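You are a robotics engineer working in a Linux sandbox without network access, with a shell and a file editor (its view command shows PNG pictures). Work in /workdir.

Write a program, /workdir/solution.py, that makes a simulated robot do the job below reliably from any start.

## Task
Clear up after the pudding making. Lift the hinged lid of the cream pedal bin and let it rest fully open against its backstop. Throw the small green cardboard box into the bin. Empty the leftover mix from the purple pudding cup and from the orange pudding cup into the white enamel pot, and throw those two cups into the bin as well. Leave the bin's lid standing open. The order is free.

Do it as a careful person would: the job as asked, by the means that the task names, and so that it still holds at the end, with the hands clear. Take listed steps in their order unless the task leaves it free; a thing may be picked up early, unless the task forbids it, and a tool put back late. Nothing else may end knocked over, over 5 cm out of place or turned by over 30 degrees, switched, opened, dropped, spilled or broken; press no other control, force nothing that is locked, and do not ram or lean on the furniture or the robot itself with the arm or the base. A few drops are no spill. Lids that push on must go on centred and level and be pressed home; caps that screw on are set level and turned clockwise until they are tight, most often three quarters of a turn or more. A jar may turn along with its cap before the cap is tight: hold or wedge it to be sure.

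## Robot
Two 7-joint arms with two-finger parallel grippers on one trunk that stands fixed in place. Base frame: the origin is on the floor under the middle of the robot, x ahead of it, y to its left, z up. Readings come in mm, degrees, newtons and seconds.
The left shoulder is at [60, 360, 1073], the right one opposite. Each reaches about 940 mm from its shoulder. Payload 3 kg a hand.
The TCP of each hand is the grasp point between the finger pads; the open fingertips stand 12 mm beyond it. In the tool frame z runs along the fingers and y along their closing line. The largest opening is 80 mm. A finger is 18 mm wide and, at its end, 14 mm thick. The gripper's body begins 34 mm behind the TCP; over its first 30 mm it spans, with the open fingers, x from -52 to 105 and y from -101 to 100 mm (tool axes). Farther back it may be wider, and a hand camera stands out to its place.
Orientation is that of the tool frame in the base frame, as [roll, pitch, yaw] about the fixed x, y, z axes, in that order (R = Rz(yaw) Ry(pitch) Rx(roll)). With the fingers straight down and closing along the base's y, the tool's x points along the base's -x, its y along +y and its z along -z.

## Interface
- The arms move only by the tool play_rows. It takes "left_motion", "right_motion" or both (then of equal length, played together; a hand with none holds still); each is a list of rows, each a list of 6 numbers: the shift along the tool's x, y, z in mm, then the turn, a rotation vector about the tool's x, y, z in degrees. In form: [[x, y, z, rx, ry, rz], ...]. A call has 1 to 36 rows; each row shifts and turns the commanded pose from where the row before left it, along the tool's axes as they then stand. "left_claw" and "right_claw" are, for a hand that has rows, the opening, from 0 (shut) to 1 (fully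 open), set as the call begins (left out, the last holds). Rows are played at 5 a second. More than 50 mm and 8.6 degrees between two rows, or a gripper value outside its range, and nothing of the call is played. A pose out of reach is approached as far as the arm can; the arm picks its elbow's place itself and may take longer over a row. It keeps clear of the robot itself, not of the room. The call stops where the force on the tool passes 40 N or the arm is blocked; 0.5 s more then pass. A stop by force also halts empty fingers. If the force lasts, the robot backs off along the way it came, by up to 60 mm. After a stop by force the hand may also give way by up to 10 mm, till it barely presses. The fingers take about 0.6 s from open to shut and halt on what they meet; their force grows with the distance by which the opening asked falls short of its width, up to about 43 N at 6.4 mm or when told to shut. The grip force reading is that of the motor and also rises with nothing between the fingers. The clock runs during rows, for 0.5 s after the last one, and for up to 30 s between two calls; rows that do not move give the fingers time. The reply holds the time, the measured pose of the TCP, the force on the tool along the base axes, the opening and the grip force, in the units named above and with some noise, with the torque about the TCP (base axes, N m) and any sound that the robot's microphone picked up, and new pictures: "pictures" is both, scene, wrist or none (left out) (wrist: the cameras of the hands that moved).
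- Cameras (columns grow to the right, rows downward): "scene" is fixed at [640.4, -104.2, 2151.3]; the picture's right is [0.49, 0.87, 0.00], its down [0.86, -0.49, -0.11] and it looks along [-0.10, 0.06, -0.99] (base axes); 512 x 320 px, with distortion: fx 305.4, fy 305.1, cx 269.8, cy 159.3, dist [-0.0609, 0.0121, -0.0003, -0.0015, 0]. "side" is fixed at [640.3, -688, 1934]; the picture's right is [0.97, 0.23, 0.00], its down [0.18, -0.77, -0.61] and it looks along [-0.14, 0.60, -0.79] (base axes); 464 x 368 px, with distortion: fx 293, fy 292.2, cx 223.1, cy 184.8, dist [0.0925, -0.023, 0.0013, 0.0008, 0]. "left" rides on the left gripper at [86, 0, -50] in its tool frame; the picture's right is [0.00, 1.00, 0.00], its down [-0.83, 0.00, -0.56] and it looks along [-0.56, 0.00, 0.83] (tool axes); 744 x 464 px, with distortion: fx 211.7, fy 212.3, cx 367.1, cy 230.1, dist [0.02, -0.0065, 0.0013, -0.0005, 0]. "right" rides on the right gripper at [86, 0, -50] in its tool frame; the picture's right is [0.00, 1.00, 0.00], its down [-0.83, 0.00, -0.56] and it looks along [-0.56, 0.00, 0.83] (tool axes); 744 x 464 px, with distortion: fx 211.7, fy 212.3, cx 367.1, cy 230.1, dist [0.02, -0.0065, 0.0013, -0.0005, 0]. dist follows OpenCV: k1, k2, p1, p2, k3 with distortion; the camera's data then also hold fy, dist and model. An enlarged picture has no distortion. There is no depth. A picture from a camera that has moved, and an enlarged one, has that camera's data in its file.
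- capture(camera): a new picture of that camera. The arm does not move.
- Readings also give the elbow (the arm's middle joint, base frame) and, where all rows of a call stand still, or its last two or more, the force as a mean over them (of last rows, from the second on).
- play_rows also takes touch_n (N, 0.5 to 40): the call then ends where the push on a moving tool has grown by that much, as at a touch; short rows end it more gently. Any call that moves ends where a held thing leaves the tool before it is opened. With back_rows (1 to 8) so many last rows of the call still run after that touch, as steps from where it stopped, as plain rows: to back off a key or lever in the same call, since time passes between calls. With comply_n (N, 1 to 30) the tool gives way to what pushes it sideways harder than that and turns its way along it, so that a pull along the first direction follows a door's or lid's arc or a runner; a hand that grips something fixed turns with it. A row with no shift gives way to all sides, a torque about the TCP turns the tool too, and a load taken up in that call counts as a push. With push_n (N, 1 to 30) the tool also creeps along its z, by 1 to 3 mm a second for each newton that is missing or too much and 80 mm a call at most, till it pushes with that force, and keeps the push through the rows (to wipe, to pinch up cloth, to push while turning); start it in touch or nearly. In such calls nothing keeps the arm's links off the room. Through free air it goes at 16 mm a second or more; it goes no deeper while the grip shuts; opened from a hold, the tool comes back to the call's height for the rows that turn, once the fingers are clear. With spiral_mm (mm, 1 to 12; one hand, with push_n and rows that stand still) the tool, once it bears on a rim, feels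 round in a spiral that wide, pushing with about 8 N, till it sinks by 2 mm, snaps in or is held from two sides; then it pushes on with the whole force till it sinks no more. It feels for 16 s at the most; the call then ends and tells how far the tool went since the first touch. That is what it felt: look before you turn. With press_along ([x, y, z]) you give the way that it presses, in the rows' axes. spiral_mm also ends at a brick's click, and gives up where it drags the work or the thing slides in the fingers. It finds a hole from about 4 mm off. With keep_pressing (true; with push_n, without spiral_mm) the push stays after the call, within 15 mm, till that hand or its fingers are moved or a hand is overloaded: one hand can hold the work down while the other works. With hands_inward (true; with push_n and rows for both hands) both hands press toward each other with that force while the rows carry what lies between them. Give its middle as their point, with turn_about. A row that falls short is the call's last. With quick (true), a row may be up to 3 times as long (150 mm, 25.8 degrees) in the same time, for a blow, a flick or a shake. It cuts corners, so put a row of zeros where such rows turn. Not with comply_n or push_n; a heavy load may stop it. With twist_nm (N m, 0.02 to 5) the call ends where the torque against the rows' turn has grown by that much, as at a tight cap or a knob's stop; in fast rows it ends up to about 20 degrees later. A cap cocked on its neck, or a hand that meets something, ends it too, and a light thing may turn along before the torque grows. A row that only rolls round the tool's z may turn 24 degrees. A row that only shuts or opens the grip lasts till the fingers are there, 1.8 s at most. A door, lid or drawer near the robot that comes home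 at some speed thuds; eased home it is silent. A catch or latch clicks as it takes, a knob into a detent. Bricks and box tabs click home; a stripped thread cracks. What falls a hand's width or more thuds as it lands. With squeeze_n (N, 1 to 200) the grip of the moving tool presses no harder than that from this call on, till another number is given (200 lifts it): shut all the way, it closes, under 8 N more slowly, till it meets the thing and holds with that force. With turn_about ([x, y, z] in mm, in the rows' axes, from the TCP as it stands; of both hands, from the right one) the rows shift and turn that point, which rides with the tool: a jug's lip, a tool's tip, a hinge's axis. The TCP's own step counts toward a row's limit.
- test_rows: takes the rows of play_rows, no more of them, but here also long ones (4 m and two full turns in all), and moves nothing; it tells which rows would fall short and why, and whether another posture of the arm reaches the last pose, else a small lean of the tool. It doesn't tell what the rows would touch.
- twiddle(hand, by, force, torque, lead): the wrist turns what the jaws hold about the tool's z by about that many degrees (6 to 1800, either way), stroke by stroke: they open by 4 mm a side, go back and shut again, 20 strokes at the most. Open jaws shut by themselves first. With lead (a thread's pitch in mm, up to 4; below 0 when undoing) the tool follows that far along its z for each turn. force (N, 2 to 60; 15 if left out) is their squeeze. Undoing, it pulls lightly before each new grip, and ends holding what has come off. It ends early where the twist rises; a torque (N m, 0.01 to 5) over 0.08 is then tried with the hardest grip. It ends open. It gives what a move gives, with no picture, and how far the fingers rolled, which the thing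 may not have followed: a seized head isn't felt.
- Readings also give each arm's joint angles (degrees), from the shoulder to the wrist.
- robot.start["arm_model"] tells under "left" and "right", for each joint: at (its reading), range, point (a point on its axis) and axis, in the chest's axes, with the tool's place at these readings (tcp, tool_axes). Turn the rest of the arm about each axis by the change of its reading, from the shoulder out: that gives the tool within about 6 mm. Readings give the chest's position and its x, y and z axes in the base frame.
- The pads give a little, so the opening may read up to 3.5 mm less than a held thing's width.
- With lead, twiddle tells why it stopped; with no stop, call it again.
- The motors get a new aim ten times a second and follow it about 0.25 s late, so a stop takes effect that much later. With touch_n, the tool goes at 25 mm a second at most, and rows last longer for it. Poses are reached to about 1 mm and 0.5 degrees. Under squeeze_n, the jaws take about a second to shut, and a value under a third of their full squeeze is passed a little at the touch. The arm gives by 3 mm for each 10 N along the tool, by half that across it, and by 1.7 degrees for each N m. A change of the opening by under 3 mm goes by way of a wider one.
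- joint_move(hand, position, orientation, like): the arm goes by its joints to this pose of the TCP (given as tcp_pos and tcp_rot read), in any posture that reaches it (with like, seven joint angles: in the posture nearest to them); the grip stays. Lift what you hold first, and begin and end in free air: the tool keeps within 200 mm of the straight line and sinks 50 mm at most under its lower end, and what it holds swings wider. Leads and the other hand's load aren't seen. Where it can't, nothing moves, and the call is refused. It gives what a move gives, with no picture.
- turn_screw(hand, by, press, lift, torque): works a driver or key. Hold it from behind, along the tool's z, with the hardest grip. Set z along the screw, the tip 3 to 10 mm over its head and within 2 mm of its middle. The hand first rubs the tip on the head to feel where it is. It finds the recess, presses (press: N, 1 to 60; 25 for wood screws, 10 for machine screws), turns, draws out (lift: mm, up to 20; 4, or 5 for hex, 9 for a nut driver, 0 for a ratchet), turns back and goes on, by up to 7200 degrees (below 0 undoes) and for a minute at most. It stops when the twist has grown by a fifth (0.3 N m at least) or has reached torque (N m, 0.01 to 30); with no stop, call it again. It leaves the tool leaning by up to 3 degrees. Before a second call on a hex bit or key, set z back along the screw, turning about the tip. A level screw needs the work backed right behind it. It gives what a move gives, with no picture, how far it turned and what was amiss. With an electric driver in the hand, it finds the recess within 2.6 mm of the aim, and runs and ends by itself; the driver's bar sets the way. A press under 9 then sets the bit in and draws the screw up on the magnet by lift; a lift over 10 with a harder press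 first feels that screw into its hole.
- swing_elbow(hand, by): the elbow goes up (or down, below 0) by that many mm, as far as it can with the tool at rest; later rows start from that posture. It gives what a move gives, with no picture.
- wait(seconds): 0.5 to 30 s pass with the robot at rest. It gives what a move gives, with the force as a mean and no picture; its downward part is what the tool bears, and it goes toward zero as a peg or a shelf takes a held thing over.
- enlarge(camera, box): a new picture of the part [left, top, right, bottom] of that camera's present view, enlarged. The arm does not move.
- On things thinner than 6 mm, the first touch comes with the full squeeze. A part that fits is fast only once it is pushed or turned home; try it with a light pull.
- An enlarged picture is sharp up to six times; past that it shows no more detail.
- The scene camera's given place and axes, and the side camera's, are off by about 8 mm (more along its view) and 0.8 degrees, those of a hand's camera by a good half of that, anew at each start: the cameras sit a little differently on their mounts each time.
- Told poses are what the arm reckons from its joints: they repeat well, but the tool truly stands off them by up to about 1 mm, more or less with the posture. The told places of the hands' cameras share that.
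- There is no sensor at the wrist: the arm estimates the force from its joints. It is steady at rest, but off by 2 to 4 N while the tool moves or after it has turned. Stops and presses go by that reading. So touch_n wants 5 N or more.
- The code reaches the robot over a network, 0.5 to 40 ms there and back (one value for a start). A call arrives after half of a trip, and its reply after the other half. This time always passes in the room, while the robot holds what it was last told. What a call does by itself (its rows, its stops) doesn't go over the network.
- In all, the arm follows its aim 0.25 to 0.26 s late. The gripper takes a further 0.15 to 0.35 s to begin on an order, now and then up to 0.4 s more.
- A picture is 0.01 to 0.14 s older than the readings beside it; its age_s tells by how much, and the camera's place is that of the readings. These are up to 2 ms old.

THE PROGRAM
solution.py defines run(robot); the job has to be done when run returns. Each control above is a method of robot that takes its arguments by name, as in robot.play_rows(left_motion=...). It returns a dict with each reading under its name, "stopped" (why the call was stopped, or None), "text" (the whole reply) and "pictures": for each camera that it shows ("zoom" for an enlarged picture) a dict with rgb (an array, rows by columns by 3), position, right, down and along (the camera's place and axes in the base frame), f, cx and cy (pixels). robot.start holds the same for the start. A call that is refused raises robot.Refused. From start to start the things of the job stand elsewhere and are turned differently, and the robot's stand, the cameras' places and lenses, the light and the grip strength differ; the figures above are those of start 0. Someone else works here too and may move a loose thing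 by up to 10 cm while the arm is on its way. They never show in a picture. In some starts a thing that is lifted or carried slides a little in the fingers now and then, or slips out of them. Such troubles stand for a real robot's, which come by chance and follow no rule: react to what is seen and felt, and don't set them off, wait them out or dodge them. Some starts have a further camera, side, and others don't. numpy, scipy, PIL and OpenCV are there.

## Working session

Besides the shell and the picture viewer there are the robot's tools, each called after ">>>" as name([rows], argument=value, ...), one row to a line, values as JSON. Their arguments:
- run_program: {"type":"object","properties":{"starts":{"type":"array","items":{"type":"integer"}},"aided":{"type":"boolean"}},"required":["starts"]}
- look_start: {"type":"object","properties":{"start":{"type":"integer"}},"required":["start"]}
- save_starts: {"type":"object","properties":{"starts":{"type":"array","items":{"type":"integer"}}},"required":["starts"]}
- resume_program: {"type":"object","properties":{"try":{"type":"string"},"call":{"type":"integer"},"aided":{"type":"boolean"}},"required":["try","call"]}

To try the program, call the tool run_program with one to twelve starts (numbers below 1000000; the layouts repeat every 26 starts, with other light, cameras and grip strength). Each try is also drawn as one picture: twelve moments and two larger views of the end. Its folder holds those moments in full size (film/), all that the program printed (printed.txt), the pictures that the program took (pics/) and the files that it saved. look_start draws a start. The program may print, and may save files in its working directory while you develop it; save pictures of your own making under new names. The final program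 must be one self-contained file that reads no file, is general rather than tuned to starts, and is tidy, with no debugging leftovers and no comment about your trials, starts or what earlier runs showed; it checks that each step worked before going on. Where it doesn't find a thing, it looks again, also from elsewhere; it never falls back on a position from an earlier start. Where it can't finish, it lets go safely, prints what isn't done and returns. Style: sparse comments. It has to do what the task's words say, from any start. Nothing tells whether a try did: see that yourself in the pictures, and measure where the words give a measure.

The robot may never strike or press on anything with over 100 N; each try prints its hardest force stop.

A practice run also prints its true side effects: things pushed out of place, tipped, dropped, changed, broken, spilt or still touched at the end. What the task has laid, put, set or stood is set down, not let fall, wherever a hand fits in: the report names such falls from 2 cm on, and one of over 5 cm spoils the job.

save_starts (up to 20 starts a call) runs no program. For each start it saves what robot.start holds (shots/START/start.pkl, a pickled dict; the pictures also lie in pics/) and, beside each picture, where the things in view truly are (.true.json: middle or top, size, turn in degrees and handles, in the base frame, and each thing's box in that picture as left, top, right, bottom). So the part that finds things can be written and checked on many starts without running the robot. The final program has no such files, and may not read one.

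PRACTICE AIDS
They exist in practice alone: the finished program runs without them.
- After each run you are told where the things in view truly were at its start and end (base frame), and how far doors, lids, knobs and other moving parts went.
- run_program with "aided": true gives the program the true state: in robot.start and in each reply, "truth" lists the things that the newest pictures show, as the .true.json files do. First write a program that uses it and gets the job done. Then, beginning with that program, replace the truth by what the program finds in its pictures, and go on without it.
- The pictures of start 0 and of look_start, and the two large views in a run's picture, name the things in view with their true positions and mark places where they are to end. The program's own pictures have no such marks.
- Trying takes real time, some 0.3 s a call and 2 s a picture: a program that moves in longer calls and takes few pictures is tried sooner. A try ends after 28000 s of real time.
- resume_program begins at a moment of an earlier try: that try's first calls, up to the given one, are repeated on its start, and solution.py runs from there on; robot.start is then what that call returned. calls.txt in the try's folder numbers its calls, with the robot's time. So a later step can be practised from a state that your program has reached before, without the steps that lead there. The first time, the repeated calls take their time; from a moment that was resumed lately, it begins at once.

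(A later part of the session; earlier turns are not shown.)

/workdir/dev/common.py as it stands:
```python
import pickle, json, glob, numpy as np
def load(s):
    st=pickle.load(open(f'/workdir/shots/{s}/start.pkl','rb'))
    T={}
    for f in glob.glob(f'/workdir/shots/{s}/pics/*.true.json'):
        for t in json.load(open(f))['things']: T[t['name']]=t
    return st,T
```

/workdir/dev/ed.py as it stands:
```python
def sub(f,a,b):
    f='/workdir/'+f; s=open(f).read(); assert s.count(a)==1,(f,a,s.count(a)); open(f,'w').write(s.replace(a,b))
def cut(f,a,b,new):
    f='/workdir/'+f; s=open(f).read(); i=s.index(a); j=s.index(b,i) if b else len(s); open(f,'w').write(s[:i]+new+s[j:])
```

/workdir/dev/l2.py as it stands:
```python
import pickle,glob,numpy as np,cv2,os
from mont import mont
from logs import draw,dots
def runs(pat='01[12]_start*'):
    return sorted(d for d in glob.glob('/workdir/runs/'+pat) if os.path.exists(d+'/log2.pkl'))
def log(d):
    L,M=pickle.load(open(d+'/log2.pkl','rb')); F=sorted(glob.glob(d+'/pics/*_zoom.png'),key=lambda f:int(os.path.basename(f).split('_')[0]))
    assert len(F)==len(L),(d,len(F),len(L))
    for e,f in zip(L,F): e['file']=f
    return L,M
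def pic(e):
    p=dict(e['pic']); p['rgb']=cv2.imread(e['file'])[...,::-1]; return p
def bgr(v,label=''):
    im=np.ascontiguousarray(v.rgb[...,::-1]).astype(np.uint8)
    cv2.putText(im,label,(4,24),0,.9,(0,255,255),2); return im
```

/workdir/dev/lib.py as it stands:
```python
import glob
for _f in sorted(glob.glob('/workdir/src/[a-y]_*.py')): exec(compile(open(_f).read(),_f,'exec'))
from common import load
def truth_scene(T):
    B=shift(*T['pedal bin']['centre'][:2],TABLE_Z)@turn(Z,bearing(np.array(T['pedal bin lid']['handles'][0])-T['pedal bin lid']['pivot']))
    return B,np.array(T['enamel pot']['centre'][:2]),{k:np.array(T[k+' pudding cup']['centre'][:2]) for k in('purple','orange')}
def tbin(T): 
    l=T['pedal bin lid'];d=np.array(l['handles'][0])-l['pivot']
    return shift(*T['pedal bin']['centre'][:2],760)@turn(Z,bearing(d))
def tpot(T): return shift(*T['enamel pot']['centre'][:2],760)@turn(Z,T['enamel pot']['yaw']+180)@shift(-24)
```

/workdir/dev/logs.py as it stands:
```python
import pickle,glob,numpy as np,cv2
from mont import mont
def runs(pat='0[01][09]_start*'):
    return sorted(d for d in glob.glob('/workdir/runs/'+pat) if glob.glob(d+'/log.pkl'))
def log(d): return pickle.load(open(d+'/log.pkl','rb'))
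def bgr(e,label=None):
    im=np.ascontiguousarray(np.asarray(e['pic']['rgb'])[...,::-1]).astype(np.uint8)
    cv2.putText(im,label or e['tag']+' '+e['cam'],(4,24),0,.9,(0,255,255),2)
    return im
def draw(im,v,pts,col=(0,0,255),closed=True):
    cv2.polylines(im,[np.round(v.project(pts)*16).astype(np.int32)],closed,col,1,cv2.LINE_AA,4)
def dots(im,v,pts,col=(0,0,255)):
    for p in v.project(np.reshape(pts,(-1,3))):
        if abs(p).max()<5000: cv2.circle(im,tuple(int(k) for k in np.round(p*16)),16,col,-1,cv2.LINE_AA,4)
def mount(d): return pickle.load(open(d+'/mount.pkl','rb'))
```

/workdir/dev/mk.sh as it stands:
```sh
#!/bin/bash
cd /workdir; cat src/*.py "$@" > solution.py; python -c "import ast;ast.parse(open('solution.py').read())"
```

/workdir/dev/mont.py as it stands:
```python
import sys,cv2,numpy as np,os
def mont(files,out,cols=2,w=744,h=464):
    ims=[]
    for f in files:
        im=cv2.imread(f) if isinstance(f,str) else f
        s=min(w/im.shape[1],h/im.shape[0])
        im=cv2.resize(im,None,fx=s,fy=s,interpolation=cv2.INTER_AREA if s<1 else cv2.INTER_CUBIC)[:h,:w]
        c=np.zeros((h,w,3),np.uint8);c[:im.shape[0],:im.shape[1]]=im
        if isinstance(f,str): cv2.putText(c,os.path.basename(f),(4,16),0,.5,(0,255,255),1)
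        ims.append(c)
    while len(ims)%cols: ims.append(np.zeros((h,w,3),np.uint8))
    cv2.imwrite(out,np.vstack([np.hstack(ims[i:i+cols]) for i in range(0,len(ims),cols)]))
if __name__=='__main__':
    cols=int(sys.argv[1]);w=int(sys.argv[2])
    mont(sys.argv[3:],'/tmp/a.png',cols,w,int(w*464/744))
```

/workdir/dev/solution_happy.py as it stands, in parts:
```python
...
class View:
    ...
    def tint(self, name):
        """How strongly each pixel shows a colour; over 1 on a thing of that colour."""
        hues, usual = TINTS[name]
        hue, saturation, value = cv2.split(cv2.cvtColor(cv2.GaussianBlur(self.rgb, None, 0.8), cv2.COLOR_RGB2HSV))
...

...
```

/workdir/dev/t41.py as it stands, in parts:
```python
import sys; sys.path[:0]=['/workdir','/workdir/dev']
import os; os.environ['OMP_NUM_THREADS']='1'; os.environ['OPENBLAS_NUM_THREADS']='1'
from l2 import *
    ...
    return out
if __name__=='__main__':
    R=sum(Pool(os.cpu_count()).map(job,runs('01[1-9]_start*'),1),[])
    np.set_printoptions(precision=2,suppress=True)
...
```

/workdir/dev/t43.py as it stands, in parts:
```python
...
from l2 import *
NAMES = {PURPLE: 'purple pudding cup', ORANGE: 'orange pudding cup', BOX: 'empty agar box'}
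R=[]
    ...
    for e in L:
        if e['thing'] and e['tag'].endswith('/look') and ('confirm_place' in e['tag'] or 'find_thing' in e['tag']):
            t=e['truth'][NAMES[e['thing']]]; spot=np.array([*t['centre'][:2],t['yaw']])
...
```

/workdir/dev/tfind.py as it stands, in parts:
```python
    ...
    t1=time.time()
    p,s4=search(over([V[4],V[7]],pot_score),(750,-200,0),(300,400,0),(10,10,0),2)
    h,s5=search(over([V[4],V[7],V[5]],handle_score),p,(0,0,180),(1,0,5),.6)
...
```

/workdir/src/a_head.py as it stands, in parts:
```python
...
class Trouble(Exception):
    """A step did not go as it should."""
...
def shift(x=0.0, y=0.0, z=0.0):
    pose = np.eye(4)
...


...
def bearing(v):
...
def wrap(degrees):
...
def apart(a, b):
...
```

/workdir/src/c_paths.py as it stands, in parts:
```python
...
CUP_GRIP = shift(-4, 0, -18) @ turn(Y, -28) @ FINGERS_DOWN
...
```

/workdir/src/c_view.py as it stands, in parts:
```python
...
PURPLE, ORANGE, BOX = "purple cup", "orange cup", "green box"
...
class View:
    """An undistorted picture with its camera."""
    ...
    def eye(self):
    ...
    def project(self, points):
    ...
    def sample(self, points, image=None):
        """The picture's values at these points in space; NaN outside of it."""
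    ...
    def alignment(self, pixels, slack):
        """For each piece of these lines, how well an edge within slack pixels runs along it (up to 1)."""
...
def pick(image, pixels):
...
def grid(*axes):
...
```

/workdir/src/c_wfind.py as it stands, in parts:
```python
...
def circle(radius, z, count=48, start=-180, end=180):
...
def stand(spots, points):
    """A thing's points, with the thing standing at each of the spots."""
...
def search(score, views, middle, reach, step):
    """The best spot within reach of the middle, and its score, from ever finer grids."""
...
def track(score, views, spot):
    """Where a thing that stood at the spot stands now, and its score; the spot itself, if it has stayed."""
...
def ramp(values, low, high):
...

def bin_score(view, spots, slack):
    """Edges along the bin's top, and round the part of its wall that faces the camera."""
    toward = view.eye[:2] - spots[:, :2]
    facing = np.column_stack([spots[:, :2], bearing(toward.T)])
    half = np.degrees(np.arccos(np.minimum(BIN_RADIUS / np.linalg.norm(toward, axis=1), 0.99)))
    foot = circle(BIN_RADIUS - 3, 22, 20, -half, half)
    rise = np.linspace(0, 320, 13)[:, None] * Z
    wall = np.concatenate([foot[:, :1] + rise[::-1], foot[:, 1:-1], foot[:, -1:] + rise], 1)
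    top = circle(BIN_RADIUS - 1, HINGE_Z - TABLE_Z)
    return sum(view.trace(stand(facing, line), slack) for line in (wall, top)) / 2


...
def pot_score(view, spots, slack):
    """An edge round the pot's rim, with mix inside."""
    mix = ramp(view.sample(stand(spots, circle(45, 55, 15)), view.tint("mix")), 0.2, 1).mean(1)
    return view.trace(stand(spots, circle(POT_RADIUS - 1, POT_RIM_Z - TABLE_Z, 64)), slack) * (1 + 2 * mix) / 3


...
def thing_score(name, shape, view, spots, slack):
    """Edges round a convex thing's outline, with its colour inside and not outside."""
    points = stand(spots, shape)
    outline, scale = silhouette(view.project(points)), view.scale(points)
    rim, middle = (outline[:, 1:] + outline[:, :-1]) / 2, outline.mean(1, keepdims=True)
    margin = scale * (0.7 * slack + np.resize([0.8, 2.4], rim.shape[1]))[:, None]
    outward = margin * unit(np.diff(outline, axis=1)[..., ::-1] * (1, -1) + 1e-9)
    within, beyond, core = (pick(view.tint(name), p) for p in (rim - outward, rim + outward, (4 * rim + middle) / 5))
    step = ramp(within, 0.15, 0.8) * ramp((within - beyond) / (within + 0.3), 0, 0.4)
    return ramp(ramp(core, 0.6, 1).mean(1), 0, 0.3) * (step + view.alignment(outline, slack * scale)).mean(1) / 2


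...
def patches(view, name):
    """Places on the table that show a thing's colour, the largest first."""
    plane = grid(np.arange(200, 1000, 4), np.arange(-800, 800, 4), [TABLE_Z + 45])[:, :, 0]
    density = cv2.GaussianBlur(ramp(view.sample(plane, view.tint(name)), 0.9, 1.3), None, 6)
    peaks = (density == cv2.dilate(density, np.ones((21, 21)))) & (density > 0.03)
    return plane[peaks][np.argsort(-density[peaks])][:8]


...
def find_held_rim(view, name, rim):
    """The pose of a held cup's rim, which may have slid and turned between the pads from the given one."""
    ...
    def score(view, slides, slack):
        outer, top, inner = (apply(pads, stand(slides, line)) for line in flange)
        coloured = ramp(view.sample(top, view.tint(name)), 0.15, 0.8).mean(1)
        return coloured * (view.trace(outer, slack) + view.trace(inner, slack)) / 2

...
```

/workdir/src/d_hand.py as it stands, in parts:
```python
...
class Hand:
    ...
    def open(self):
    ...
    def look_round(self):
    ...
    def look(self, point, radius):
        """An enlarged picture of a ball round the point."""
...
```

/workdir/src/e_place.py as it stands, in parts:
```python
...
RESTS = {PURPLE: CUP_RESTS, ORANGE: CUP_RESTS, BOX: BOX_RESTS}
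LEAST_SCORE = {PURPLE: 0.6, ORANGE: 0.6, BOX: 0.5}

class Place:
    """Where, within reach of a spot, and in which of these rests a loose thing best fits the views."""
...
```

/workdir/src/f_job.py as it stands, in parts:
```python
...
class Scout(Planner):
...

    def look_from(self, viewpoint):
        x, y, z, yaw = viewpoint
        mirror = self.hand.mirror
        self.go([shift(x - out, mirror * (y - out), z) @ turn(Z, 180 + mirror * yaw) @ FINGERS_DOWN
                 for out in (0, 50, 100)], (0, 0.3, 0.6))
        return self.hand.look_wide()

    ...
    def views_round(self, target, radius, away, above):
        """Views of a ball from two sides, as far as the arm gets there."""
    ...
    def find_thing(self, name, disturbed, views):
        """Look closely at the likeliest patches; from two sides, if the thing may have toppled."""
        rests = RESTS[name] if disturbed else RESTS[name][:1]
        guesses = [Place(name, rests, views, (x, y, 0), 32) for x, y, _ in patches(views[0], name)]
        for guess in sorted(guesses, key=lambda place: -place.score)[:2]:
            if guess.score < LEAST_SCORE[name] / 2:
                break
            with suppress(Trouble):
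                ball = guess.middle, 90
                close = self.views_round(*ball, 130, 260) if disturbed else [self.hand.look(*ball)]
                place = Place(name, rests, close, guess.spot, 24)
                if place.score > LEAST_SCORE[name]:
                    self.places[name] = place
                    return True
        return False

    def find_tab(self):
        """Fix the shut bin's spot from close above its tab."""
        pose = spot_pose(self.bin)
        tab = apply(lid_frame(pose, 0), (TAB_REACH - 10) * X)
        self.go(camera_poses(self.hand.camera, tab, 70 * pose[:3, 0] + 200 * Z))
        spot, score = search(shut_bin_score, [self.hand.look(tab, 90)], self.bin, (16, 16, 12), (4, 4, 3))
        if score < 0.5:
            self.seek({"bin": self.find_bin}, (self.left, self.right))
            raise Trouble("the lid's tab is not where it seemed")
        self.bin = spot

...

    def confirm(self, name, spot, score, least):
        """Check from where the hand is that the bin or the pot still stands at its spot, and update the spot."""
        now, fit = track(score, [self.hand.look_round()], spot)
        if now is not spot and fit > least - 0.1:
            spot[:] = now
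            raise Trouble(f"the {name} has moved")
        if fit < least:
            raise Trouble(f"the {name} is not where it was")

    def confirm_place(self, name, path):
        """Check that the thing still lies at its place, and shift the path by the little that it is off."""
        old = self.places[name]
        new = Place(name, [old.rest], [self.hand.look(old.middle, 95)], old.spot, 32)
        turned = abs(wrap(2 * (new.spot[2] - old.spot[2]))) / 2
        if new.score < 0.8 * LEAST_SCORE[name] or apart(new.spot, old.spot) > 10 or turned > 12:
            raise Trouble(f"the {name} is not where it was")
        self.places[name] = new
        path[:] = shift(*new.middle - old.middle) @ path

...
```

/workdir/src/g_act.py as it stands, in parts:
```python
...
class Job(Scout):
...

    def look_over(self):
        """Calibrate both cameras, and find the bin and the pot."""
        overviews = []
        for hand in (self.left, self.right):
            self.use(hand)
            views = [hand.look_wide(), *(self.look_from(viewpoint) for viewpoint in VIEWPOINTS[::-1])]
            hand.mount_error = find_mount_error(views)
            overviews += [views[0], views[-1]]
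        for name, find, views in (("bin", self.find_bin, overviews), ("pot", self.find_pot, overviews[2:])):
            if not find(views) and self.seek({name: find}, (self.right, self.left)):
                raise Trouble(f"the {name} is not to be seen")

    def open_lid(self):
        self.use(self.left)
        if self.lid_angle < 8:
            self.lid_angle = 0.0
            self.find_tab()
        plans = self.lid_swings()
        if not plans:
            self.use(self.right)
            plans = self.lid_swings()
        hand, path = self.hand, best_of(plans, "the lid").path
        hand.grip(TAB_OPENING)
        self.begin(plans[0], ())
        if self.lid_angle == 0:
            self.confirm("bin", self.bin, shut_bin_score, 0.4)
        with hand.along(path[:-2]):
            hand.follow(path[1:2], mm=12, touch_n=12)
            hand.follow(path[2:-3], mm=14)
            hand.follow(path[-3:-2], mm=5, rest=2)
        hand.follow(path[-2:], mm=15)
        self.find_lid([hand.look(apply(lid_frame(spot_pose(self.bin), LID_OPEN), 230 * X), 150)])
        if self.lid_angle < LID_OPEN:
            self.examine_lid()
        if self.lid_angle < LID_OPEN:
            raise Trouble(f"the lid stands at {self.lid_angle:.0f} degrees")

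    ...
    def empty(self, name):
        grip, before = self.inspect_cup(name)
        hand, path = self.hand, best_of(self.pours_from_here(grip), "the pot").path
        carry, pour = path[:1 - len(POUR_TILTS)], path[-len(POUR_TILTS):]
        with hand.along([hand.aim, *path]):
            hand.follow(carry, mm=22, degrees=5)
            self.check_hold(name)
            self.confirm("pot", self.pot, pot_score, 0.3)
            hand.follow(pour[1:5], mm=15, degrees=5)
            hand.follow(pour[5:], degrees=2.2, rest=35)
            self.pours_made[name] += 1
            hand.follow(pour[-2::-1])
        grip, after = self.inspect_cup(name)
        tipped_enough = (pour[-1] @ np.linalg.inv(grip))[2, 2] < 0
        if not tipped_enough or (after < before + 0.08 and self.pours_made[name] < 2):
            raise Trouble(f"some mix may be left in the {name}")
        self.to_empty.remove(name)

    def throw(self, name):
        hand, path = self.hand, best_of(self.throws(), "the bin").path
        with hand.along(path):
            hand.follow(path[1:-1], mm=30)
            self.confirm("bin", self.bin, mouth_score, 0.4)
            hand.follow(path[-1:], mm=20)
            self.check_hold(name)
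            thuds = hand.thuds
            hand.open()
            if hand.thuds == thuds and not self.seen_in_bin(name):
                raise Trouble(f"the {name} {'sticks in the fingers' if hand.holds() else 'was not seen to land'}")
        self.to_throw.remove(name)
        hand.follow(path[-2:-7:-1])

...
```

View /tmp/a.png

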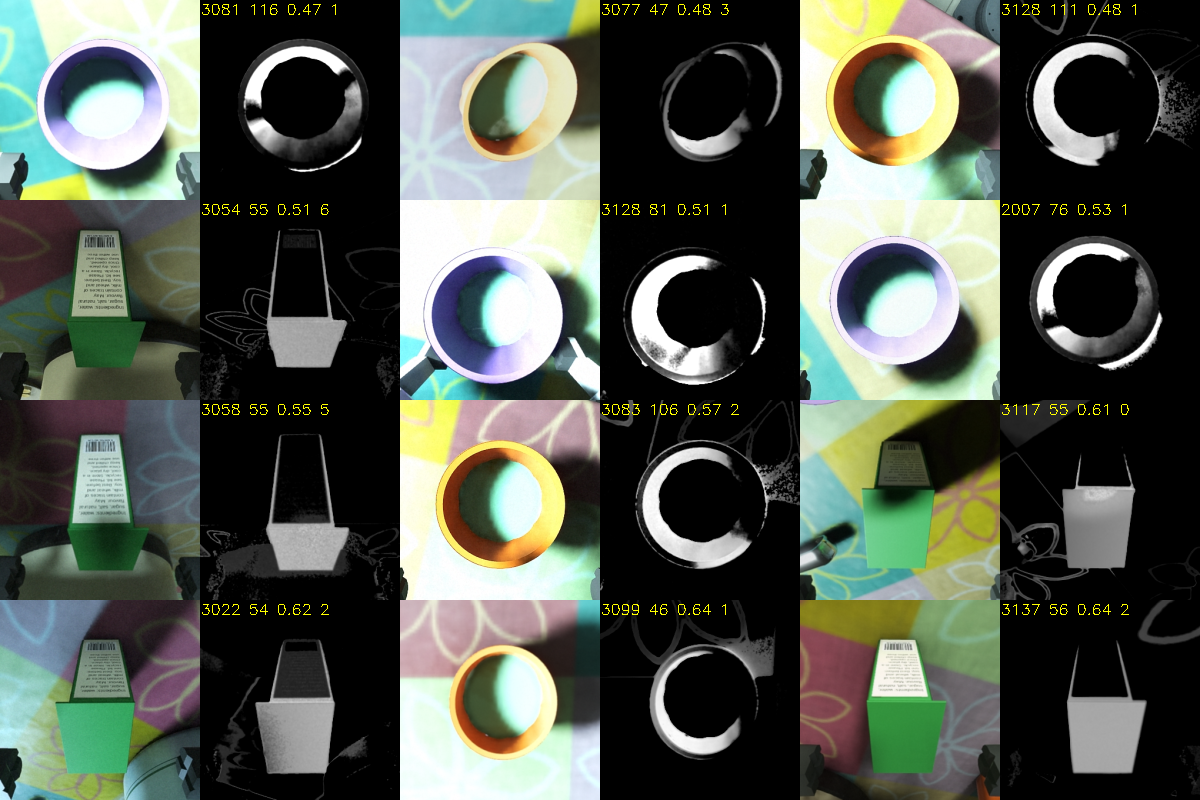

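```bash
cd /workdir; cat > /tmp/e.py <<'E'
import sys; sys.path.insert(0,'dev')
from ed import *
sub('src/c_wfind.py','''    """Edges round a convex thing's outline, with its colour inside and not outside."""''','''    """Edges round a convex thing's outline, with its colour inside, unless glare hides it, and not outside."""''')
sub('src/c_wfind.py','''    return ramp(ramp(core, 0.6, 1).mean(1), 0, 0.3) * (step + view.alignment(outline, slack * scale)).mean(1) / 2
''','''    edge, glare = view.alignment(outline, slack * scale), ramp(pick(view.rgb, rim - outward).max(-1), 220, 245)
    return ramp(ramp(core, 0.6, 1).mean(1), 0, 0.25) * (np.maximum(step, 0.8 * glare * edge) + edge).mean(1) / 2
''')
E
python /tmp/e.py; cd dev; cat > t44.py <<'E'
import os; os.environ['OMP_NUM_THREADS']='1'; os.environ['OPENBLAS_NUM_THREADS']='1'
from lib import *
from l2 import *
from multiprocessing import Pool
cv2.setNumThreads(1)
NAMES = {PURPLE: 'purple pudding cup', ORANGE: 'orange pudding cup', BOX: 'empty agar box'}
def job(d):
    try: L,M=log(d)
    except AssertionError: return []
    s=int(d.split('start')[1]); _,T=load(s%26); out=[]; seen=Counter(); first=True
    sp={k:np.array([*T[n]['centre'][:2],T[n]['yaw']]) for k,n in NAMES.items()}
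    for e in L:
        k=e['thing']
        if 'inspect' in e['tag'] or 'throw' in e['tag']: seen[k]=1
        if k and not seen[k] and e['tag'].endswith('/look') and ('confirm_place' in e['tag'] or 'find_thing' in e['tag']):
            v=View(pic(e),M[e['cam']])
            if np.linalg.norm(v.project(T[NAMES[k]]['centre'])-(372,232))>150: continue
            p=Place(k,RESTS[k][:1],[v],sp[k],24); out.append(('conf' if 'confirm' in e['tag'] else 'close',k,s,e['n'],p.score,apart(p.spot,sp[k])))
        if 'look_from' in e['tag'] and e['cam']=='right' and (e['tag'].startswith('look_over') and e['n']<24 or first and e['tag'].startswith('survey')):
            if e['tag'].startswith('survey'): first=False
            v=View(pic(e),M[e['cam']])
            for k in NAMES:
                g=[Place(k,RESTS[k][:1],[v],(x,y,0),32) for x,y,_ in patches(v,k)]
                if not first: out.append(('wide',k,s,e['n'],max([p.score for p in g if apart(p.spot,sp[k])<16]+[0]),0))
                dec=[p for p in g if apart(p.spot,sp[k])>60]
                if dec: p=max(dec,key=lambda p:p.score); out.append(('decoy',k,s,e['n'],p.score,p.spot[0]))
    return out
if __name__=='__main__':
    D={d.split('start')[1]:d for d in runs('01[1-9]_start*')+runs('0[2-9]?_start*')}
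    R=sum(Pool(2).map(job,list(D.values()),1),[]); pickle.dump(R,open('/tmp/t44.pkl','wb'))
    for kind,k in product(('close','conf','wide','decoy'),NAMES):
        r=sorted([x for x in R if x[:2]==(kind,k)],key=lambda x:-x[4] if kind=='decoy' else x[4])
        print(kind,k[:3],len(r),f'med {r[len(r)//2][4]:.2f} maxerr {max(x[5] for x in r):.0f} |',' '.join(f'{x[2]}/{x[3]}:{x[4]:.2f}({x[5]:.0f})' for x in r[:5]))
E
time timeout 570 python t44.py
```

```text
close pur 104 med 0.93 maxerr 5 | 3128/45:0.60(5) 2007/70:0.62(1) 3128/70:0.62(2) 2007/45:0.65(1) 3081/48:0.69(2)
close ora 107 med 0.93 maxerr 4 | 3077/47:0.64(2) 3128/47:0.74(2) 3128/72:0.75(1) 3077/71:0.77(2) 3077/104:0.80(2)
close gre 53 med 0.80 maxerr 28 | 10/78:0.58(17) 10/81:0.61(28) 3054/45:0.68(3) 10/44:0.68(2) 3072/45:0.69(2)
conf pur 121 med 0.92 maxerr 3 | 2007/74:0.65(1) 3081/112:0.68(2) 2007/76:0.69(1) 2007/78:0.70(0) 3081/116:0.71(1)
conf ora 121 med 0.93 maxerr 3 | 3077/106:0.73(2) 3128/109:0.74(1) 3128/107:0.76(1) 3128/111:0.77(1) 3083/106:0.81(2)
conf gre 131 med 0.80 maxerr 38 | 10/88:0.30(38) 3054/55:0.51(6) 50/54:0.53(8) 10/84:0.54(20) 3058/55:0.56(5)
wide pur 34 med 0.91 maxerr 0 | 2007/43:0.55(0) 3128/43:0.66(0) 3077/44:0.75(0) 3081/46:0.76(0) 3099/43:0.77(0)
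wide ora 34 med 0.88 maxerr 0 | 3128/43:0.73(0) 48/46:0.78(0) 777777/45:0.79(0) 3072/44:0.80(0) 13/90:0.80(0)
wide gre 34 med 0.72 maxerr 0 | 48/46:0.59(0) 3054/44:0.59(0) 3117/46:0.60(0) 10/43:0.64(0) 3072/44:0.64(0)
decoy pur 87 med 0.27 maxerr 1036 | 3083/44:0.53(982) 3081/46:0.53(1034) 50/23:0.52(1036) 43/22:0.52(1036) 7/59:0.52(979)
decoy ora 94 med 0.26 maxerr 1034 | 3077/23:0.56(1029) 0/16:0.46(578) 1/23:0.43(658) 1/20:0.43(346) 1/44:0.43(658)
decoy gre 10 med 0.25 maxerr 1036 | 3058/23:0.35(1036) 14/23:0.33(1026) 14/86:0.33(1026) 3081/46:0.26(936) 10/22:0.26(936)
real	1m31.503s
user	2m32.216s
sys	0m24.009s
```

```bash
cd /workdir; cat > /tmp/e.py <<'E'
import sys; sys.path.insert(0,'dev')
from ed import *
cut('src/f_job.py','''        for guess in sorted(guesses''','''    def find_tab''','''        to_beat = LEAST_SCORE
        for guess in sorted(guesses, key=lambda place: -place.score)[:2]:
            if guess.score < to_beat - 0.25:
                break
            with suppress(Trouble):
                ball = guess.middle, 90
                close = self.views_round(*ball, 130, 260) if disturbed else [self.hand.look(*ball)]
                place = Place(name, rests, close, guess.spot, 24)
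                if place.score > to_beat:
                    self.places[name], to_beat = place, place.score
        return name in self.places

''')
sub('src/f_job.py','0.8 * LEAST_SCORE[name]','0.7 * LEAST_SCORE')
sub('src/e_place.py','LEAST_SCORE = {PURPLE: 0.6, ORANGE: 0.6, BOX: 0.5}','LEAST_SCORE = 0.5')
sub('src/c_wfind.py','grid(np.arange(200, 1000, 4), np','grid(np.arange(200, 900, 4), np')
sub('src/c_wfind.py',"Places on the table that show","Places within reach that show")
E
python /tmp/e.py; sed -n '/def find_thing/,/def find_tab/p' src/f_job.py | tail -5; grep -h "pot_score" runs/029_start3047/printed.txt | grep -v " 130 " | cut -c1-90; grep -h " bin_score" runs/030_start3058/printed.txt | cut -c1-90; grep -h mouth runs/030_start3072/printed.txt | cut -c1-90; for k in "find_bin bin_score" "track bin_score 8" "mouth_score 8" "find_pot pot_score" "track pot_score 8" "track shut_bin_score 8" "find_tab shut_bin" " lid "; do echo "$k: $(cat runs/01[1-9]_*/printed.txt runs/0[23]*/printed.txt | grep -E "$k" | grep -E ' -?[0-9]\.[0-9][0-9]$' | awk '{print $NF}' | sort -n | awk '{a[NR]=$1}END{for(i=1;i<=14;i++)printf "%s ",a[i]; print "med",a[int(NR/2)],"n",NR}')"; done
```

```text
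                if place.score > to_beat:
                    self.places[name], to_beat = place, place.score
        return name in self.places

    def find_tab(self):
22   find_pot pot_score 330 [ 889.4 -283.8    0. ] 0.45
62   find_pot pot_score 330 [ 888.8 -283.8    0. ] 0.47
98   find_pot pot_score 330 [ 888.1 -284.4    0. ] 0.43
123   confirm/track pot_score 8 [ 889.1 -282.9  157.5] 0.49
170   find_pot pot_score 330 [ 888.8 -280.6    0. ] 0.64
194   confirm/track pot_score 8 [ 892.2 -281.6   87.5] 0.48
23   find_bin bin_score 260 [536.  156.2   0. ] 0.63
61   find_bin_again/track bin_score 8 [537.5 156.2 114. ] 0.44
61   find_bin_again/track bin_score 130 [537.5 156.2 114. ] 0.44
100   find_bin_again/track bin_score 8 [537.5 155.8 114. ] 0.45
100   find_bin_again/track bin_score 130 [537.5 155.8 114. ] 0.45
172   find_bin_again/track bin_score 8 [538.  155.8 114. ] 0.44
172   find_bin_again/track bin_score 130 [538.  155.8 114. ] 0.44
241   find_bin_again/track bin_score 8 [538.  151.2 114. ] 0.37
241   find_bin_again/track bin_score 130 [538.  151.2 114. ] 0.37
90   confirm/track mouth_score 8 [ 683.5  104.8 -180.4] 0.41
90   confirm/track mouth_score 130 [ 683.5  104.8 -180.4] 0.41
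160   confirm/track mouth_score 8 [ 676.    97.8 -180.4] 0.51
160   confirm/track mouth_score 130 [ 676.    97.8 -180.4] 0.51
232   confirm/track mouth_score 8 [ 677.5   99.2 -180.4] 0.49
232   confirm/track mouth_score 130 [ 677.5   99.2 -180.4] 0.49
find_bin bin_score: 0.56 0.56 0.56 0.57 0.57 0.59 0.59 0.60 0.60 0.61 0.61 0.61 0.61 0.61 med 0.63 n 45
track bin_score 8: 0.31 0.31 0.33 0.36 0.37 0.40 0.43 0.44 0.44 0.44 0.44 0.44 0.44 0.44 med 0.52 n 257
mouth_score 8: 0.07 0.09 0.10 0.13 0.14 0.15 0.16 0.17 0.18 0.21 0.29 0.32 0.41 0.41 med 0.58 n 154
find_pot pot_score: 0.32 0.39 0.41 0.43 0.43 0.45 0.47 0.48 0.48 0.48 0.56 0.59 0.59 0.60 med 0.82 n 254
track pot_score 8: -0.01 0.00 0.01 0.01 0.02 0.02 0.03 0.03 0.05 0.07 0.10 0.39 0.40 0.41 med 0.49 n 101
track shut_bin_score 8: 0.20 0.24 0.29 0.38 0.51 0.52 0.54 0.55 0.56 0.57 0.57 0.57 0.58 0.59 med 0.61 n 51
find_tab shut_bin: 0.45 0.46 0.64 0.65 0.65 0.66 0.66 0.66 0.66 0.66 0.66 0.66 0.67 0.67 med 0.68 n 53
 lid : 0.09 0.14 0.18 0.23 0.30 0.32 0.33 0.38 0.38 0.38 0.38 0.38 0.40 0.40 med 0.52 n 112
```

```bash
cd /workdir; cat > /tmp/e.py <<'E'
import sys; sys.path.insert(0,'dev')
from ed import *
cut('src/f_job.py','''    def confirm(self, name''','''    def confirm_place''','''    def confirm(self, name, spot, score):
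        """Check from where the hand is that the bin or the pot still stands at its spot, and update the spot."""
        now, fit = track(score, [self.hand.look_round()], spot)
        if fit < 0.27:
            raise Trouble(f"the {name} is not where it was")
        if now is not spot:
            spot[:] = now
            raise Trouble(f"the {name} has moved")

''')
sub('src/g_act.py','shut_bin_score, 0.4)','shut_bin_score)')
sub('src/g_act.py','mouth_score, 0.4)','mouth_score)')
sub('src/g_act.py','pot_score, 0.3)','pot_score)')
sub('src/c_wfind.py','''def bin_score(''','''def glare(colours):
    return ramp(colours.max(-1), 220, 245)


def bin_score(''')
sub('src/c_wfind.py','''    edge, glare = view.alignment(outline, slack * scale), ramp(pick(view.rgb, rim - outward).max(-1), 220, 245)
    return ramp(ramp(core, 0.6, 1).mean(1), 0, 0.25) * (np.maximum(step, 0.8 * glare * edge) + edge).mean(1) / 2
''','''    edge = view.alignment(outline, slack * scale)
    step = np.maximum(step, 0.8 * edge * glare(pick(view.rgb, rim - outward)))
    return ramp(ramp(core, 0.6, 1).mean(1), 0, 0.25) * (step + edge).mean(1) / 2
''')
sub('src/c_wfind.py','''    """An edge round the pot's rim, with mix inside."""
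    mix = ramp(view.sample(stand(spots, circle(45, 55, 15)), view.tint("mix")), 0.2, 1).mean(1)
''','''    """An edge round the pot's rim, with mix or glare inside."""
    inside = stand(spots, circle(45, 55, 15))
    mix = np.maximum(ramp(view.sample(inside, view.tint("mix")), 0.2, 1), 0.7 * glare(view.sample(inside))).mean(1)
''')
E
python /tmp/e.py; grep -E "confirm/track (pot_score|mouth_score|shut_bin_score) 130" runs/01[5-9]*/printed.txt | awk '$NF<0.42{print $1,$3,$NF}' | sed 's/.printed.txt//' | tr '\n' ';'; cd dev; cat > t45.py <<'E'
import os; os.environ['OMP_NUM_THREADS']='1'; os.environ['OPENBLAS_NUM_THREADS']='1'
from lib import *
from l2 import *
from multiprocessing import Pool
cv2.setNumThreads(1)
def test(kind,s,n,views,T):
    out=[]
    for nm,score,true,mid,reach,st in (('pot',pot_score,tpot(T)[:2,3],(700,-200,0),(330,400,0),10),('bin',bin_score,tbin(T)[:2,3],(620,100,0),(260,400,0),12)):
        if nm=='bin' and kind!='start': continue
        vs=views[:1] if nm=='pot' else views
        spot,sc=search(score,vs,mid,reach,(st,st,0))
        masked=lambda v,sp,sl: score(v,sp,sl)*(np.linalg.norm(sp[:,:2]-spot[:2],axis=1)>40)
        o,sc2=search(masked,vs,mid,reach,(st,st,0))
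        c=T['enamel pot']['centre'][:2] if nm=='pot' else true
        out.append((kind+nm,s,n,sc,sc2,abs(apart(spot,np.array(c))-24*(nm=='pot'))))
    return out
def job(d):
    if isinstance(d,int):
        st,T=load(d); return test('start',d,0,[View(st['pictures'][k],np.eye(4)) for k in('right','left')],T)
    try: L,M=log(d)
    except AssertionError: return []
    s=int(d.split('start')[1]); _,T=load(s%26)
    E=[e for e in L if 'look_from' in e['tag'] and e['cam']=='right' and e['n']<50][2:4]
    return sum([test('wide',s,e['n'],[View(pic(e),M['right'])],T) for e in E],[])
if __name__=='__main__':
    D={d.split('start')[1]:d for d in runs('01[1-9]_start*')+runs('0[2-9]?_start*')}
    R=sum(Pool(2).map(job,list(D.values())+sorted(map(int,os.listdir('/workdir/shots'))),1),[])
    for k in ('widepot','startpot','startbin'):
        r=[x for x in R if x[0]==k]; f=lambda L:' '.join(f'{x[1]}/{x[2]}:{x[3]:.2f},{x[4]:.2f}({x[5]:.0f})' for x in L[:6])
        print(k,len(r),'med',np.median([x[3:] for x in r],0).round(2),'\n low',f(sorted(r,key=lambda x:x[3])),'\n rival',f(sorted(r,key=lambda x:-x[4])),'\n err',f(sorted(r,key=lambda x:-x[5])))
E
time timeout 570 python t45.py
```

```text
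runs/016_start6:124 pot_score 0.26;runs/016_start6:139 pot_score 0.27;runs/016_start6:155 pot_score 0.28;runs/016_start6:170 pot_score 0.28;runs/016_start7:123 pot_score 0.37;runs/016_start7:408 mouth_score 0.41;widepot 62 med [0.83 0.45 1.05] 
 low 48/23:0.70,0.53(4) 5/43:0.71,0.28(3) 5/22:0.71,0.27(3) 3047/43:0.71,0.26(0) 3047/22:0.72,0.26(1) 48/46:0.73,0.53(4) 
 rival 8/22:0.83,0.57(1) 50/23:0.82,0.54(0) 48/23:0.70,0.53(4) 48/46:0.73,0.53(4) 43/22:0.81,0.53(1) 43/44:0.83,0.53(0) 
 err 48/23:0.70,0.53(4) 48/46:0.73,0.53(4) 22/46:0.81,0.51(3) 22/23:0.81,0.48(3) 5/22:0.71,0.27(3) 5/43:0.71,0.28(3)
startpot 180 med [0.77 0.47 4.11] 
 low 26/0:0.56,0.29(8) 3047/0:0.62,0.23(4) 3081/0:0.64,0.37(2) 5/0:0.65,0.30(1) 11/0:0.66,0.39(11) 3021/0:0.68,0.29(5) 
 rival 3054/0:0.75,0.60(3) 3049/0:0.77,0.59(12) 3069/0:0.74,0.59(6) 8/0:0.82,0.59(6) 3085/0:0.81,0.57(2) 3050/0:0.80,0.56(6) 
 err 3087/0:0.70,0.51(17) 32/0:0.75,0.33(16) 4/0:0.78,0.34(15) 15/0:0.79,0.49(15) 3095/0:0.73,0.41(14) 3124/0:0.77,0.35(14)
startbin 180 med [0.7  0.29 4.26] 
 low 4/0:0.47,0.32(11) 3047/0:0.50,0.28(7) 3041/0:0.51,0.30(11) 3045/0:0.54,0.25(4) 26/0:0.54,0.22(3) 3062/0:0.56,0.25(6) 
 rival 3077/0:0.65,0.38(5) 3003/0:0.69,0.38(5) 3050/0:0.76,0.36(3) 3064/0:0.70,0.36(9) 37/0:0.76,0.36(4) 3121/0:0.68,0.36(1) 
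 err 3078/0:0.58,0.35(14) 7/0:0.64,0.26(13) 3043/0:0.57,0.26(13) 3120/0:0.60,0.26(13) 4/0:0.47,0.32(11) 3015/0:0.57,0.28(11)
real	1m31.379s
user	2m43.338s
sys	0m14.529s
```

```bash
cd /workdir; sed -i 's/if fit < 0.27:/if fit < 0.3:/' src/f_job.py; cat > /tmp/e.py <<'E'
import sys; sys.path.insert(0,'dev')
from ed import *
sub('src/c_wfind.py','''        coloured = ramp(view.sample(top, view.tint(name)), 0.15, 0.8).mean(1)
        return coloured * (''','''        coloured = np.maximum(ramp(view.sample(top, view.tint(name)), 0.15, 0.8), 0.8 * glare(view.sample(top)))
        return coloured.mean(1) * (''')
E
python /tmp/e.py; grep -h held_rim runs/029_start3081/printed.txt runs/029_start3128/printed.txt | cut -c35-; cd dev; cat > t46.py <<'E'
from lib import *
from l2 import *
R=[]; _s=search
def search(*a):
    r=_s(*a); R.append((cur,r[0],r[1])); return r
for d in runs('01[1-4]_start*')+runs('029_*')+runs('030_*'):
    L,M=log(d); s=int(d.split('start')[1])
    import json
    for e in L:
        if 'inspect' in e['tag']:
            v=View(pic(e),M['right']); cur=(s,e['n'])
            cam=shift(86,0,-50); cam[:3,:3]=np.column_stack([(0,1,0),(-.829,0,-.559),(-.559,0,.829)])
            if os.path.exists(f'/workdir/shots/{s}'):
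                st,_=load(s); t=shift(*st['right_tcp_pos']); t[:3,:3]=Rotation.from_euler('xyz',st['right_tcp_rot'],degrees=True).as_matrix(); cam=np.linalg.solve(t,View(st['pictures']['right'],np.eye(4)).pose)
            find_held_rim(v,e['thing'],v.told@np.linalg.inv(cam)@np.linalg.inv(CUP_GRIP))
print(len(R)); print([(r[0],r[1].round().tolist(),round(float(r[2]),2)) for r in sorted(R,key=lambda r:r[2])[:5]]); print([(r[0],r[1].round().tolist(),round(float(r[2]),2)) for r in sorted(R,key=lambda r:-np.linalg.norm(r[1]*(1,1,3)))[:6]])
E
python t46.py
```

```text
ore 15 [ 1.5 -3.8 -1.5] 0.76
ore 15 [ 1.5 -4.5 -3. ] 0.61
ore 15 [-1.5 -2.2  1.5] 0.31
ore 15 [  2.2  -7.5 -10.5] 0.54
ore 15 [ 2.2 -4.5  0. ] 0.25
ore 15 [ 3.  -2.2 -1.5] 0.57
ore 15 [ 2.2 -3.8 -1.5] 0.55
ore 15 [ 1.5 -2.2  1.5] 0.60
0
[]
[]
```

```bash
cd /workdir/dev; sed -i 's/^for d in runs/import lib; lib.search=search\nfor d in runs/' t46.py; python t46.py
```

```text
72
[((3054, 92), [2.0, -9.0, -14.0], 0.41), ((3128, 86), [2.0, -8.0, -8.0], 0.41), ((48, 119), [4.0, -6.0, -6.0], 0.46), ((3054, 124), [1.0, -8.0, -8.0], 0.46), ((3054, 84), [2.0, -8.0, -9.0], 0.47)]
[((3117, 94), [4.0, 7.0, 15.0], 0.53), ((3054, 92), [2.0, -9.0, -14.0], 0.41), ((3054, 84), [2.0, -8.0, -9.0], 0.47), ((3054, 116), [2.0, -8.0, -9.0], 0.47), ((3128, 86), [2.0, -8.0, -8.0], 0.41), ((3054, 124), [1.0, -8.0, -8.0], 0.46)]
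```

```bash
cd /workdir/dev; cat > t47.py <<'E'
import os; os.environ['OMP_NUM_THREADS']='1'; os.environ['OPENBLAS_NUM_THREADS']='1'
from lib import *
from multiprocessing import Pool
cv2.setNumThreads(1)
NAMES = {PURPLE: 'purple pudding cup', ORANGE: 'orange pudding cup', BOX: 'empty agar box'}
def job(s):
    st,T=load(s); V=[View(st['pictures'][k],np.eye(4)) for k in('right','left')]; out=[]
    spot,_=search(bin_score,V,(620,100,0),(260,400,0),(12,12,0)); b,sc=search(tab_score,V,spot,(0,0,180),(6,0,3))
    out.append(('yaw',s,abs(wrap(b[2]-bearing(tbin(T)[:,0]))),sc))
    for k,n in NAMES.items():
        P=patches(V[0],k); c=np.array(T[n]['centre'])
        d=[np.abs(p[:2]-c[:2]).max() for p in P]+[999]; out.append((k,s,min(d),np.argmin(d)))
    return out
if __name__=='__main__':
    R=sum(Pool(2).map(job,sorted(map(int,os.listdir('/workdir/shots'))),1),[])
    for k in ('yaw',*NAMES):
        r=sorted([x for x in R if x[0]==k],key=lambda x:-x[2]); print(k,'med',round(r[90][2]),' '.join(f'{x[1]}:{x[2]:.0f}/{x[3]:.1f}' for x in r[:16]))
E
time python t47.py
```

```text
yaw med 1 3015:7/0.6 34:5/0.6 3123:5/0.6 3005:3/0.5 3101:3/0.5 39:3/0.6 36:3/0.6 26:2/0.5 3076:2/0.7 3026:2/0.6 3130:2/0.6 3111:2/0.7 3108:2/0.7 3128:2/0.6 25:2/0.7 33:2/0.5
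purple cup med 18 2007:999/0.0 3081:999/0.0 3110:33/0.0 35:32/0.0 3022:31/0.0 3078:31/0.0 3:30/0.0 17:30/0.0 3003:30/0.0 3029:30/0.0 7:29/0.0 3006:29/0.0 3049:29/0.0 23:28/0.0 34:28/0.0 3002:28/0.0
orange cup med 18 3078:33/1.0 3003:31/0.0 3077:31/1.0 7:29/1.0 34:29/1.0 3035:29/2.0 3046:29/2.0 3049:29/1.0 3064:29/1.0 3:28/1.0 4:27/2.0 3069:27/1.0 3110:27/1.0 28:26/1.0 3015:26/1.0 10:25/1.0
green box med 8 3117:999/0.0 3072:27/0.0 30:23/0.0 3046:23/0.0 10:22/0.0 23:21/0.0 35:21/0.0 2007:21/0.0 14:20/0.0 22:20/0.0 3064:20/0.0 3:19/0.0 29:19/0.0 3015:18/0.0 3052:18/0.0 3013:17/0.0
real	0m38.059s
user	1m4.609s
sys	0m9.764s
```

```bash
cd /workdir; cat > /tmp/e.py <<'E'
import sys; sys.path.insert(0,'dev')
from ed import *
sub('src/c_wfind.py','view.tint(name)), 0.9, 1.3), None, 6)','view.tint(name)), 0.6, 1.3) ** 4, None, 6)')
sub('src/c_wfind.py','(density > 0.03)','(density > 0.004)')
E
python /tmp/e.py; cd dev; python t47.py | cut -c1-150; time python t44.py | grep -E "wide|decoy"
```

```text
yaw med 1 3015:7/0.6 34:5/0.6 3123:5/0.6 3005:3/0.5 3101:3/0.5 39:3/0.6 36:3/0.6 26:2/0.5 3076:2/0.7 3026:2/0.6 3130:2/0.6 3111:2/0.7 3108:2/0.7 3128:
purple cup med 18 2007:999/0.0 3081:999/0.0 35:32/0.0 3022:31/0.0 3078:31/0.0 3:30/0.0 17:30/0.0 3003:30/0.0 3029:30/0.0 7:29/0.0 20:29/1.0 3006:29/0.
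orange cup med 18 3078:33/1.0 3003:31/0.0 3077:31/1.0 7:29/1.0 34:29/1.0 3035:29/1.0 3046:29/2.0 3049:29/1.0 3064:29/1.0 3:28/1.0 38:28/1.0 4:27/2.0 3
green box med 8 3117:999/0.0 3072:27/0.0 3064:24/0.0 30:23/0.0 3046:23/0.0 10:22/0.0 23:21/0.0 35:21/0.0 2007:21/0.0 14:20/0.0 22:20/0.0 3:19/0.0 29:1
wide pur 34 med 0.91 maxerr 0 | 2007/43:0.55(0) 3128/43:0.66(0) 3077/44:0.75(0) 3081/46:0.76(0) 3099/43:0.77(0)
wide ora 34 med 0.88 maxerr 0 | 3128/43:0.73(0) 48/46:0.78(0) 777777/45:0.79(0) 3072/44:0.80(0) 13/90:0.80(0)
wide gre 34 med 0.72 maxerr 0 | 48/46:0.59(0) 3054/44:0.59(0) 3117/46:0.60(0) 10/43:0.64(0) 3072/44:0.64(0)
decoy pur 19 med 0.12 maxerr 936 | 3022/19:0.38(577) 3022/22:0.35(578) 3022/43:0.34(578) 7/17:0.24(936) 3022/16:0.17(344)
decoy ora 106 med 0.22 maxerr 910 | 0/16:0.46(578) 1/23:0.43(658) 1/44:0.43(658) 1/20:0.42(344) 8/19:0.40(391)
decoy gre 51 med 0.33 maxerr 936 | 3054/44:0.46(372) 1/23:0.42(748) 48/20:0.42(784) 22/23:0.41(339) 1/44:0.41(744)
real	1m33.595s
user	2m38.473s
sys	0m23.610s
```

```bash
cd /workdir/dev; cat > t48.py <<'E'
from lib import *
from l2 import bgr
ims=[]
for s,k,n in ((2007,PURPLE,'purple pudding cup'),(3081,PURPLE,'purple pudding cup'),(3117,BOX,'empty agar box')):
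    st,T=load(s); v=View(st['pictures']['right'],np.eye(4)); x,y=v.project(T[n]['centre']).astype(int)
    tm=cv2.cvtColor(np.clip(v.tint(k)*128,0,255).astype(np.uint8),cv2.COLOR_GRAY2BGR)
    ims+=[cv2.resize(i[y-22:y+22,x-22:x+22],(176,176),interpolation=0) for i in (bgr(v),tm)]
    hsv=cv2.cvtColor(cv2.GaussianBlur(v.rgb,None,.8),cv2.COLOR_RGB2HSV); print([(int(h),round(float(a),2),int(b)) for h,a,b in hsv[y+2,x-12:x+8:2]])
cv2.imwrite('/tmp/a.png',np.hstack(ims))
E
python t48.py
```

```text
[(183, 0.02, 241), (218, 0.14, 149), (217, 0.31, 108), (195, 0.35, 106), (173, 0.39, 127), (168, 0.35, 172), (167, 0.18, 225), (164, 0.07, 247), (163, 0.03, 246), (176, 0.02, 245)]
[(228, 0.01, 252), (227, 0.15, 164), (220, 0.4, 99), (197, 0.44, 95), (172, 0.46, 114), (169, 0.43, 147), (172, 0.21, 219), (177, 0.04, 254), (180, 0.0, 254), (181, 0.0, 254)]
[(164, 0.34, 205), (170, 0.34, 224), (150, 0.24, 230), (112, 0.18, 239), (130, 0.2, 241), (141, 0.25, 243), (142, 0.27, 244), (140, 0.28, 244), (126, 0.25, 239), (87, 0.32, 217)]
```

View /tmp/a.png

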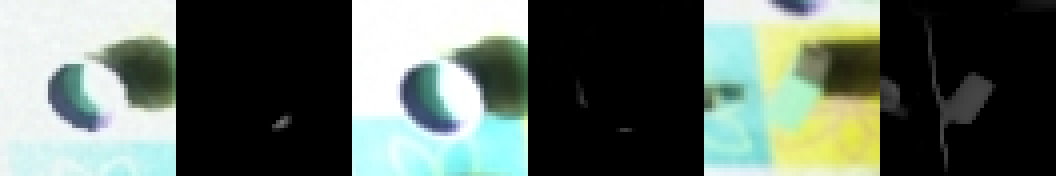

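```bash
cd /workdir; cat > /tmp/e.py <<'E'
import sys; sys.path.insert(0,'dev')
from ed import *
sub('src/c_wfind.py','view.tint(name)), 0.6, 1.3) ** 4, None, 6)','view.tint(name)), 0.9, 1.3), None, 6)')
sub('src/c_wfind.py','(density > 0.004)','(density > 0.015)')
E
python /tmp/e.py; dev/mk.sh; awk 'length>120{print FILENAME": "FNR": "length}' solution.py; python -c "import solution"; cp solution.py /tmp/sol_v3.py
```

```text
(no output)
```

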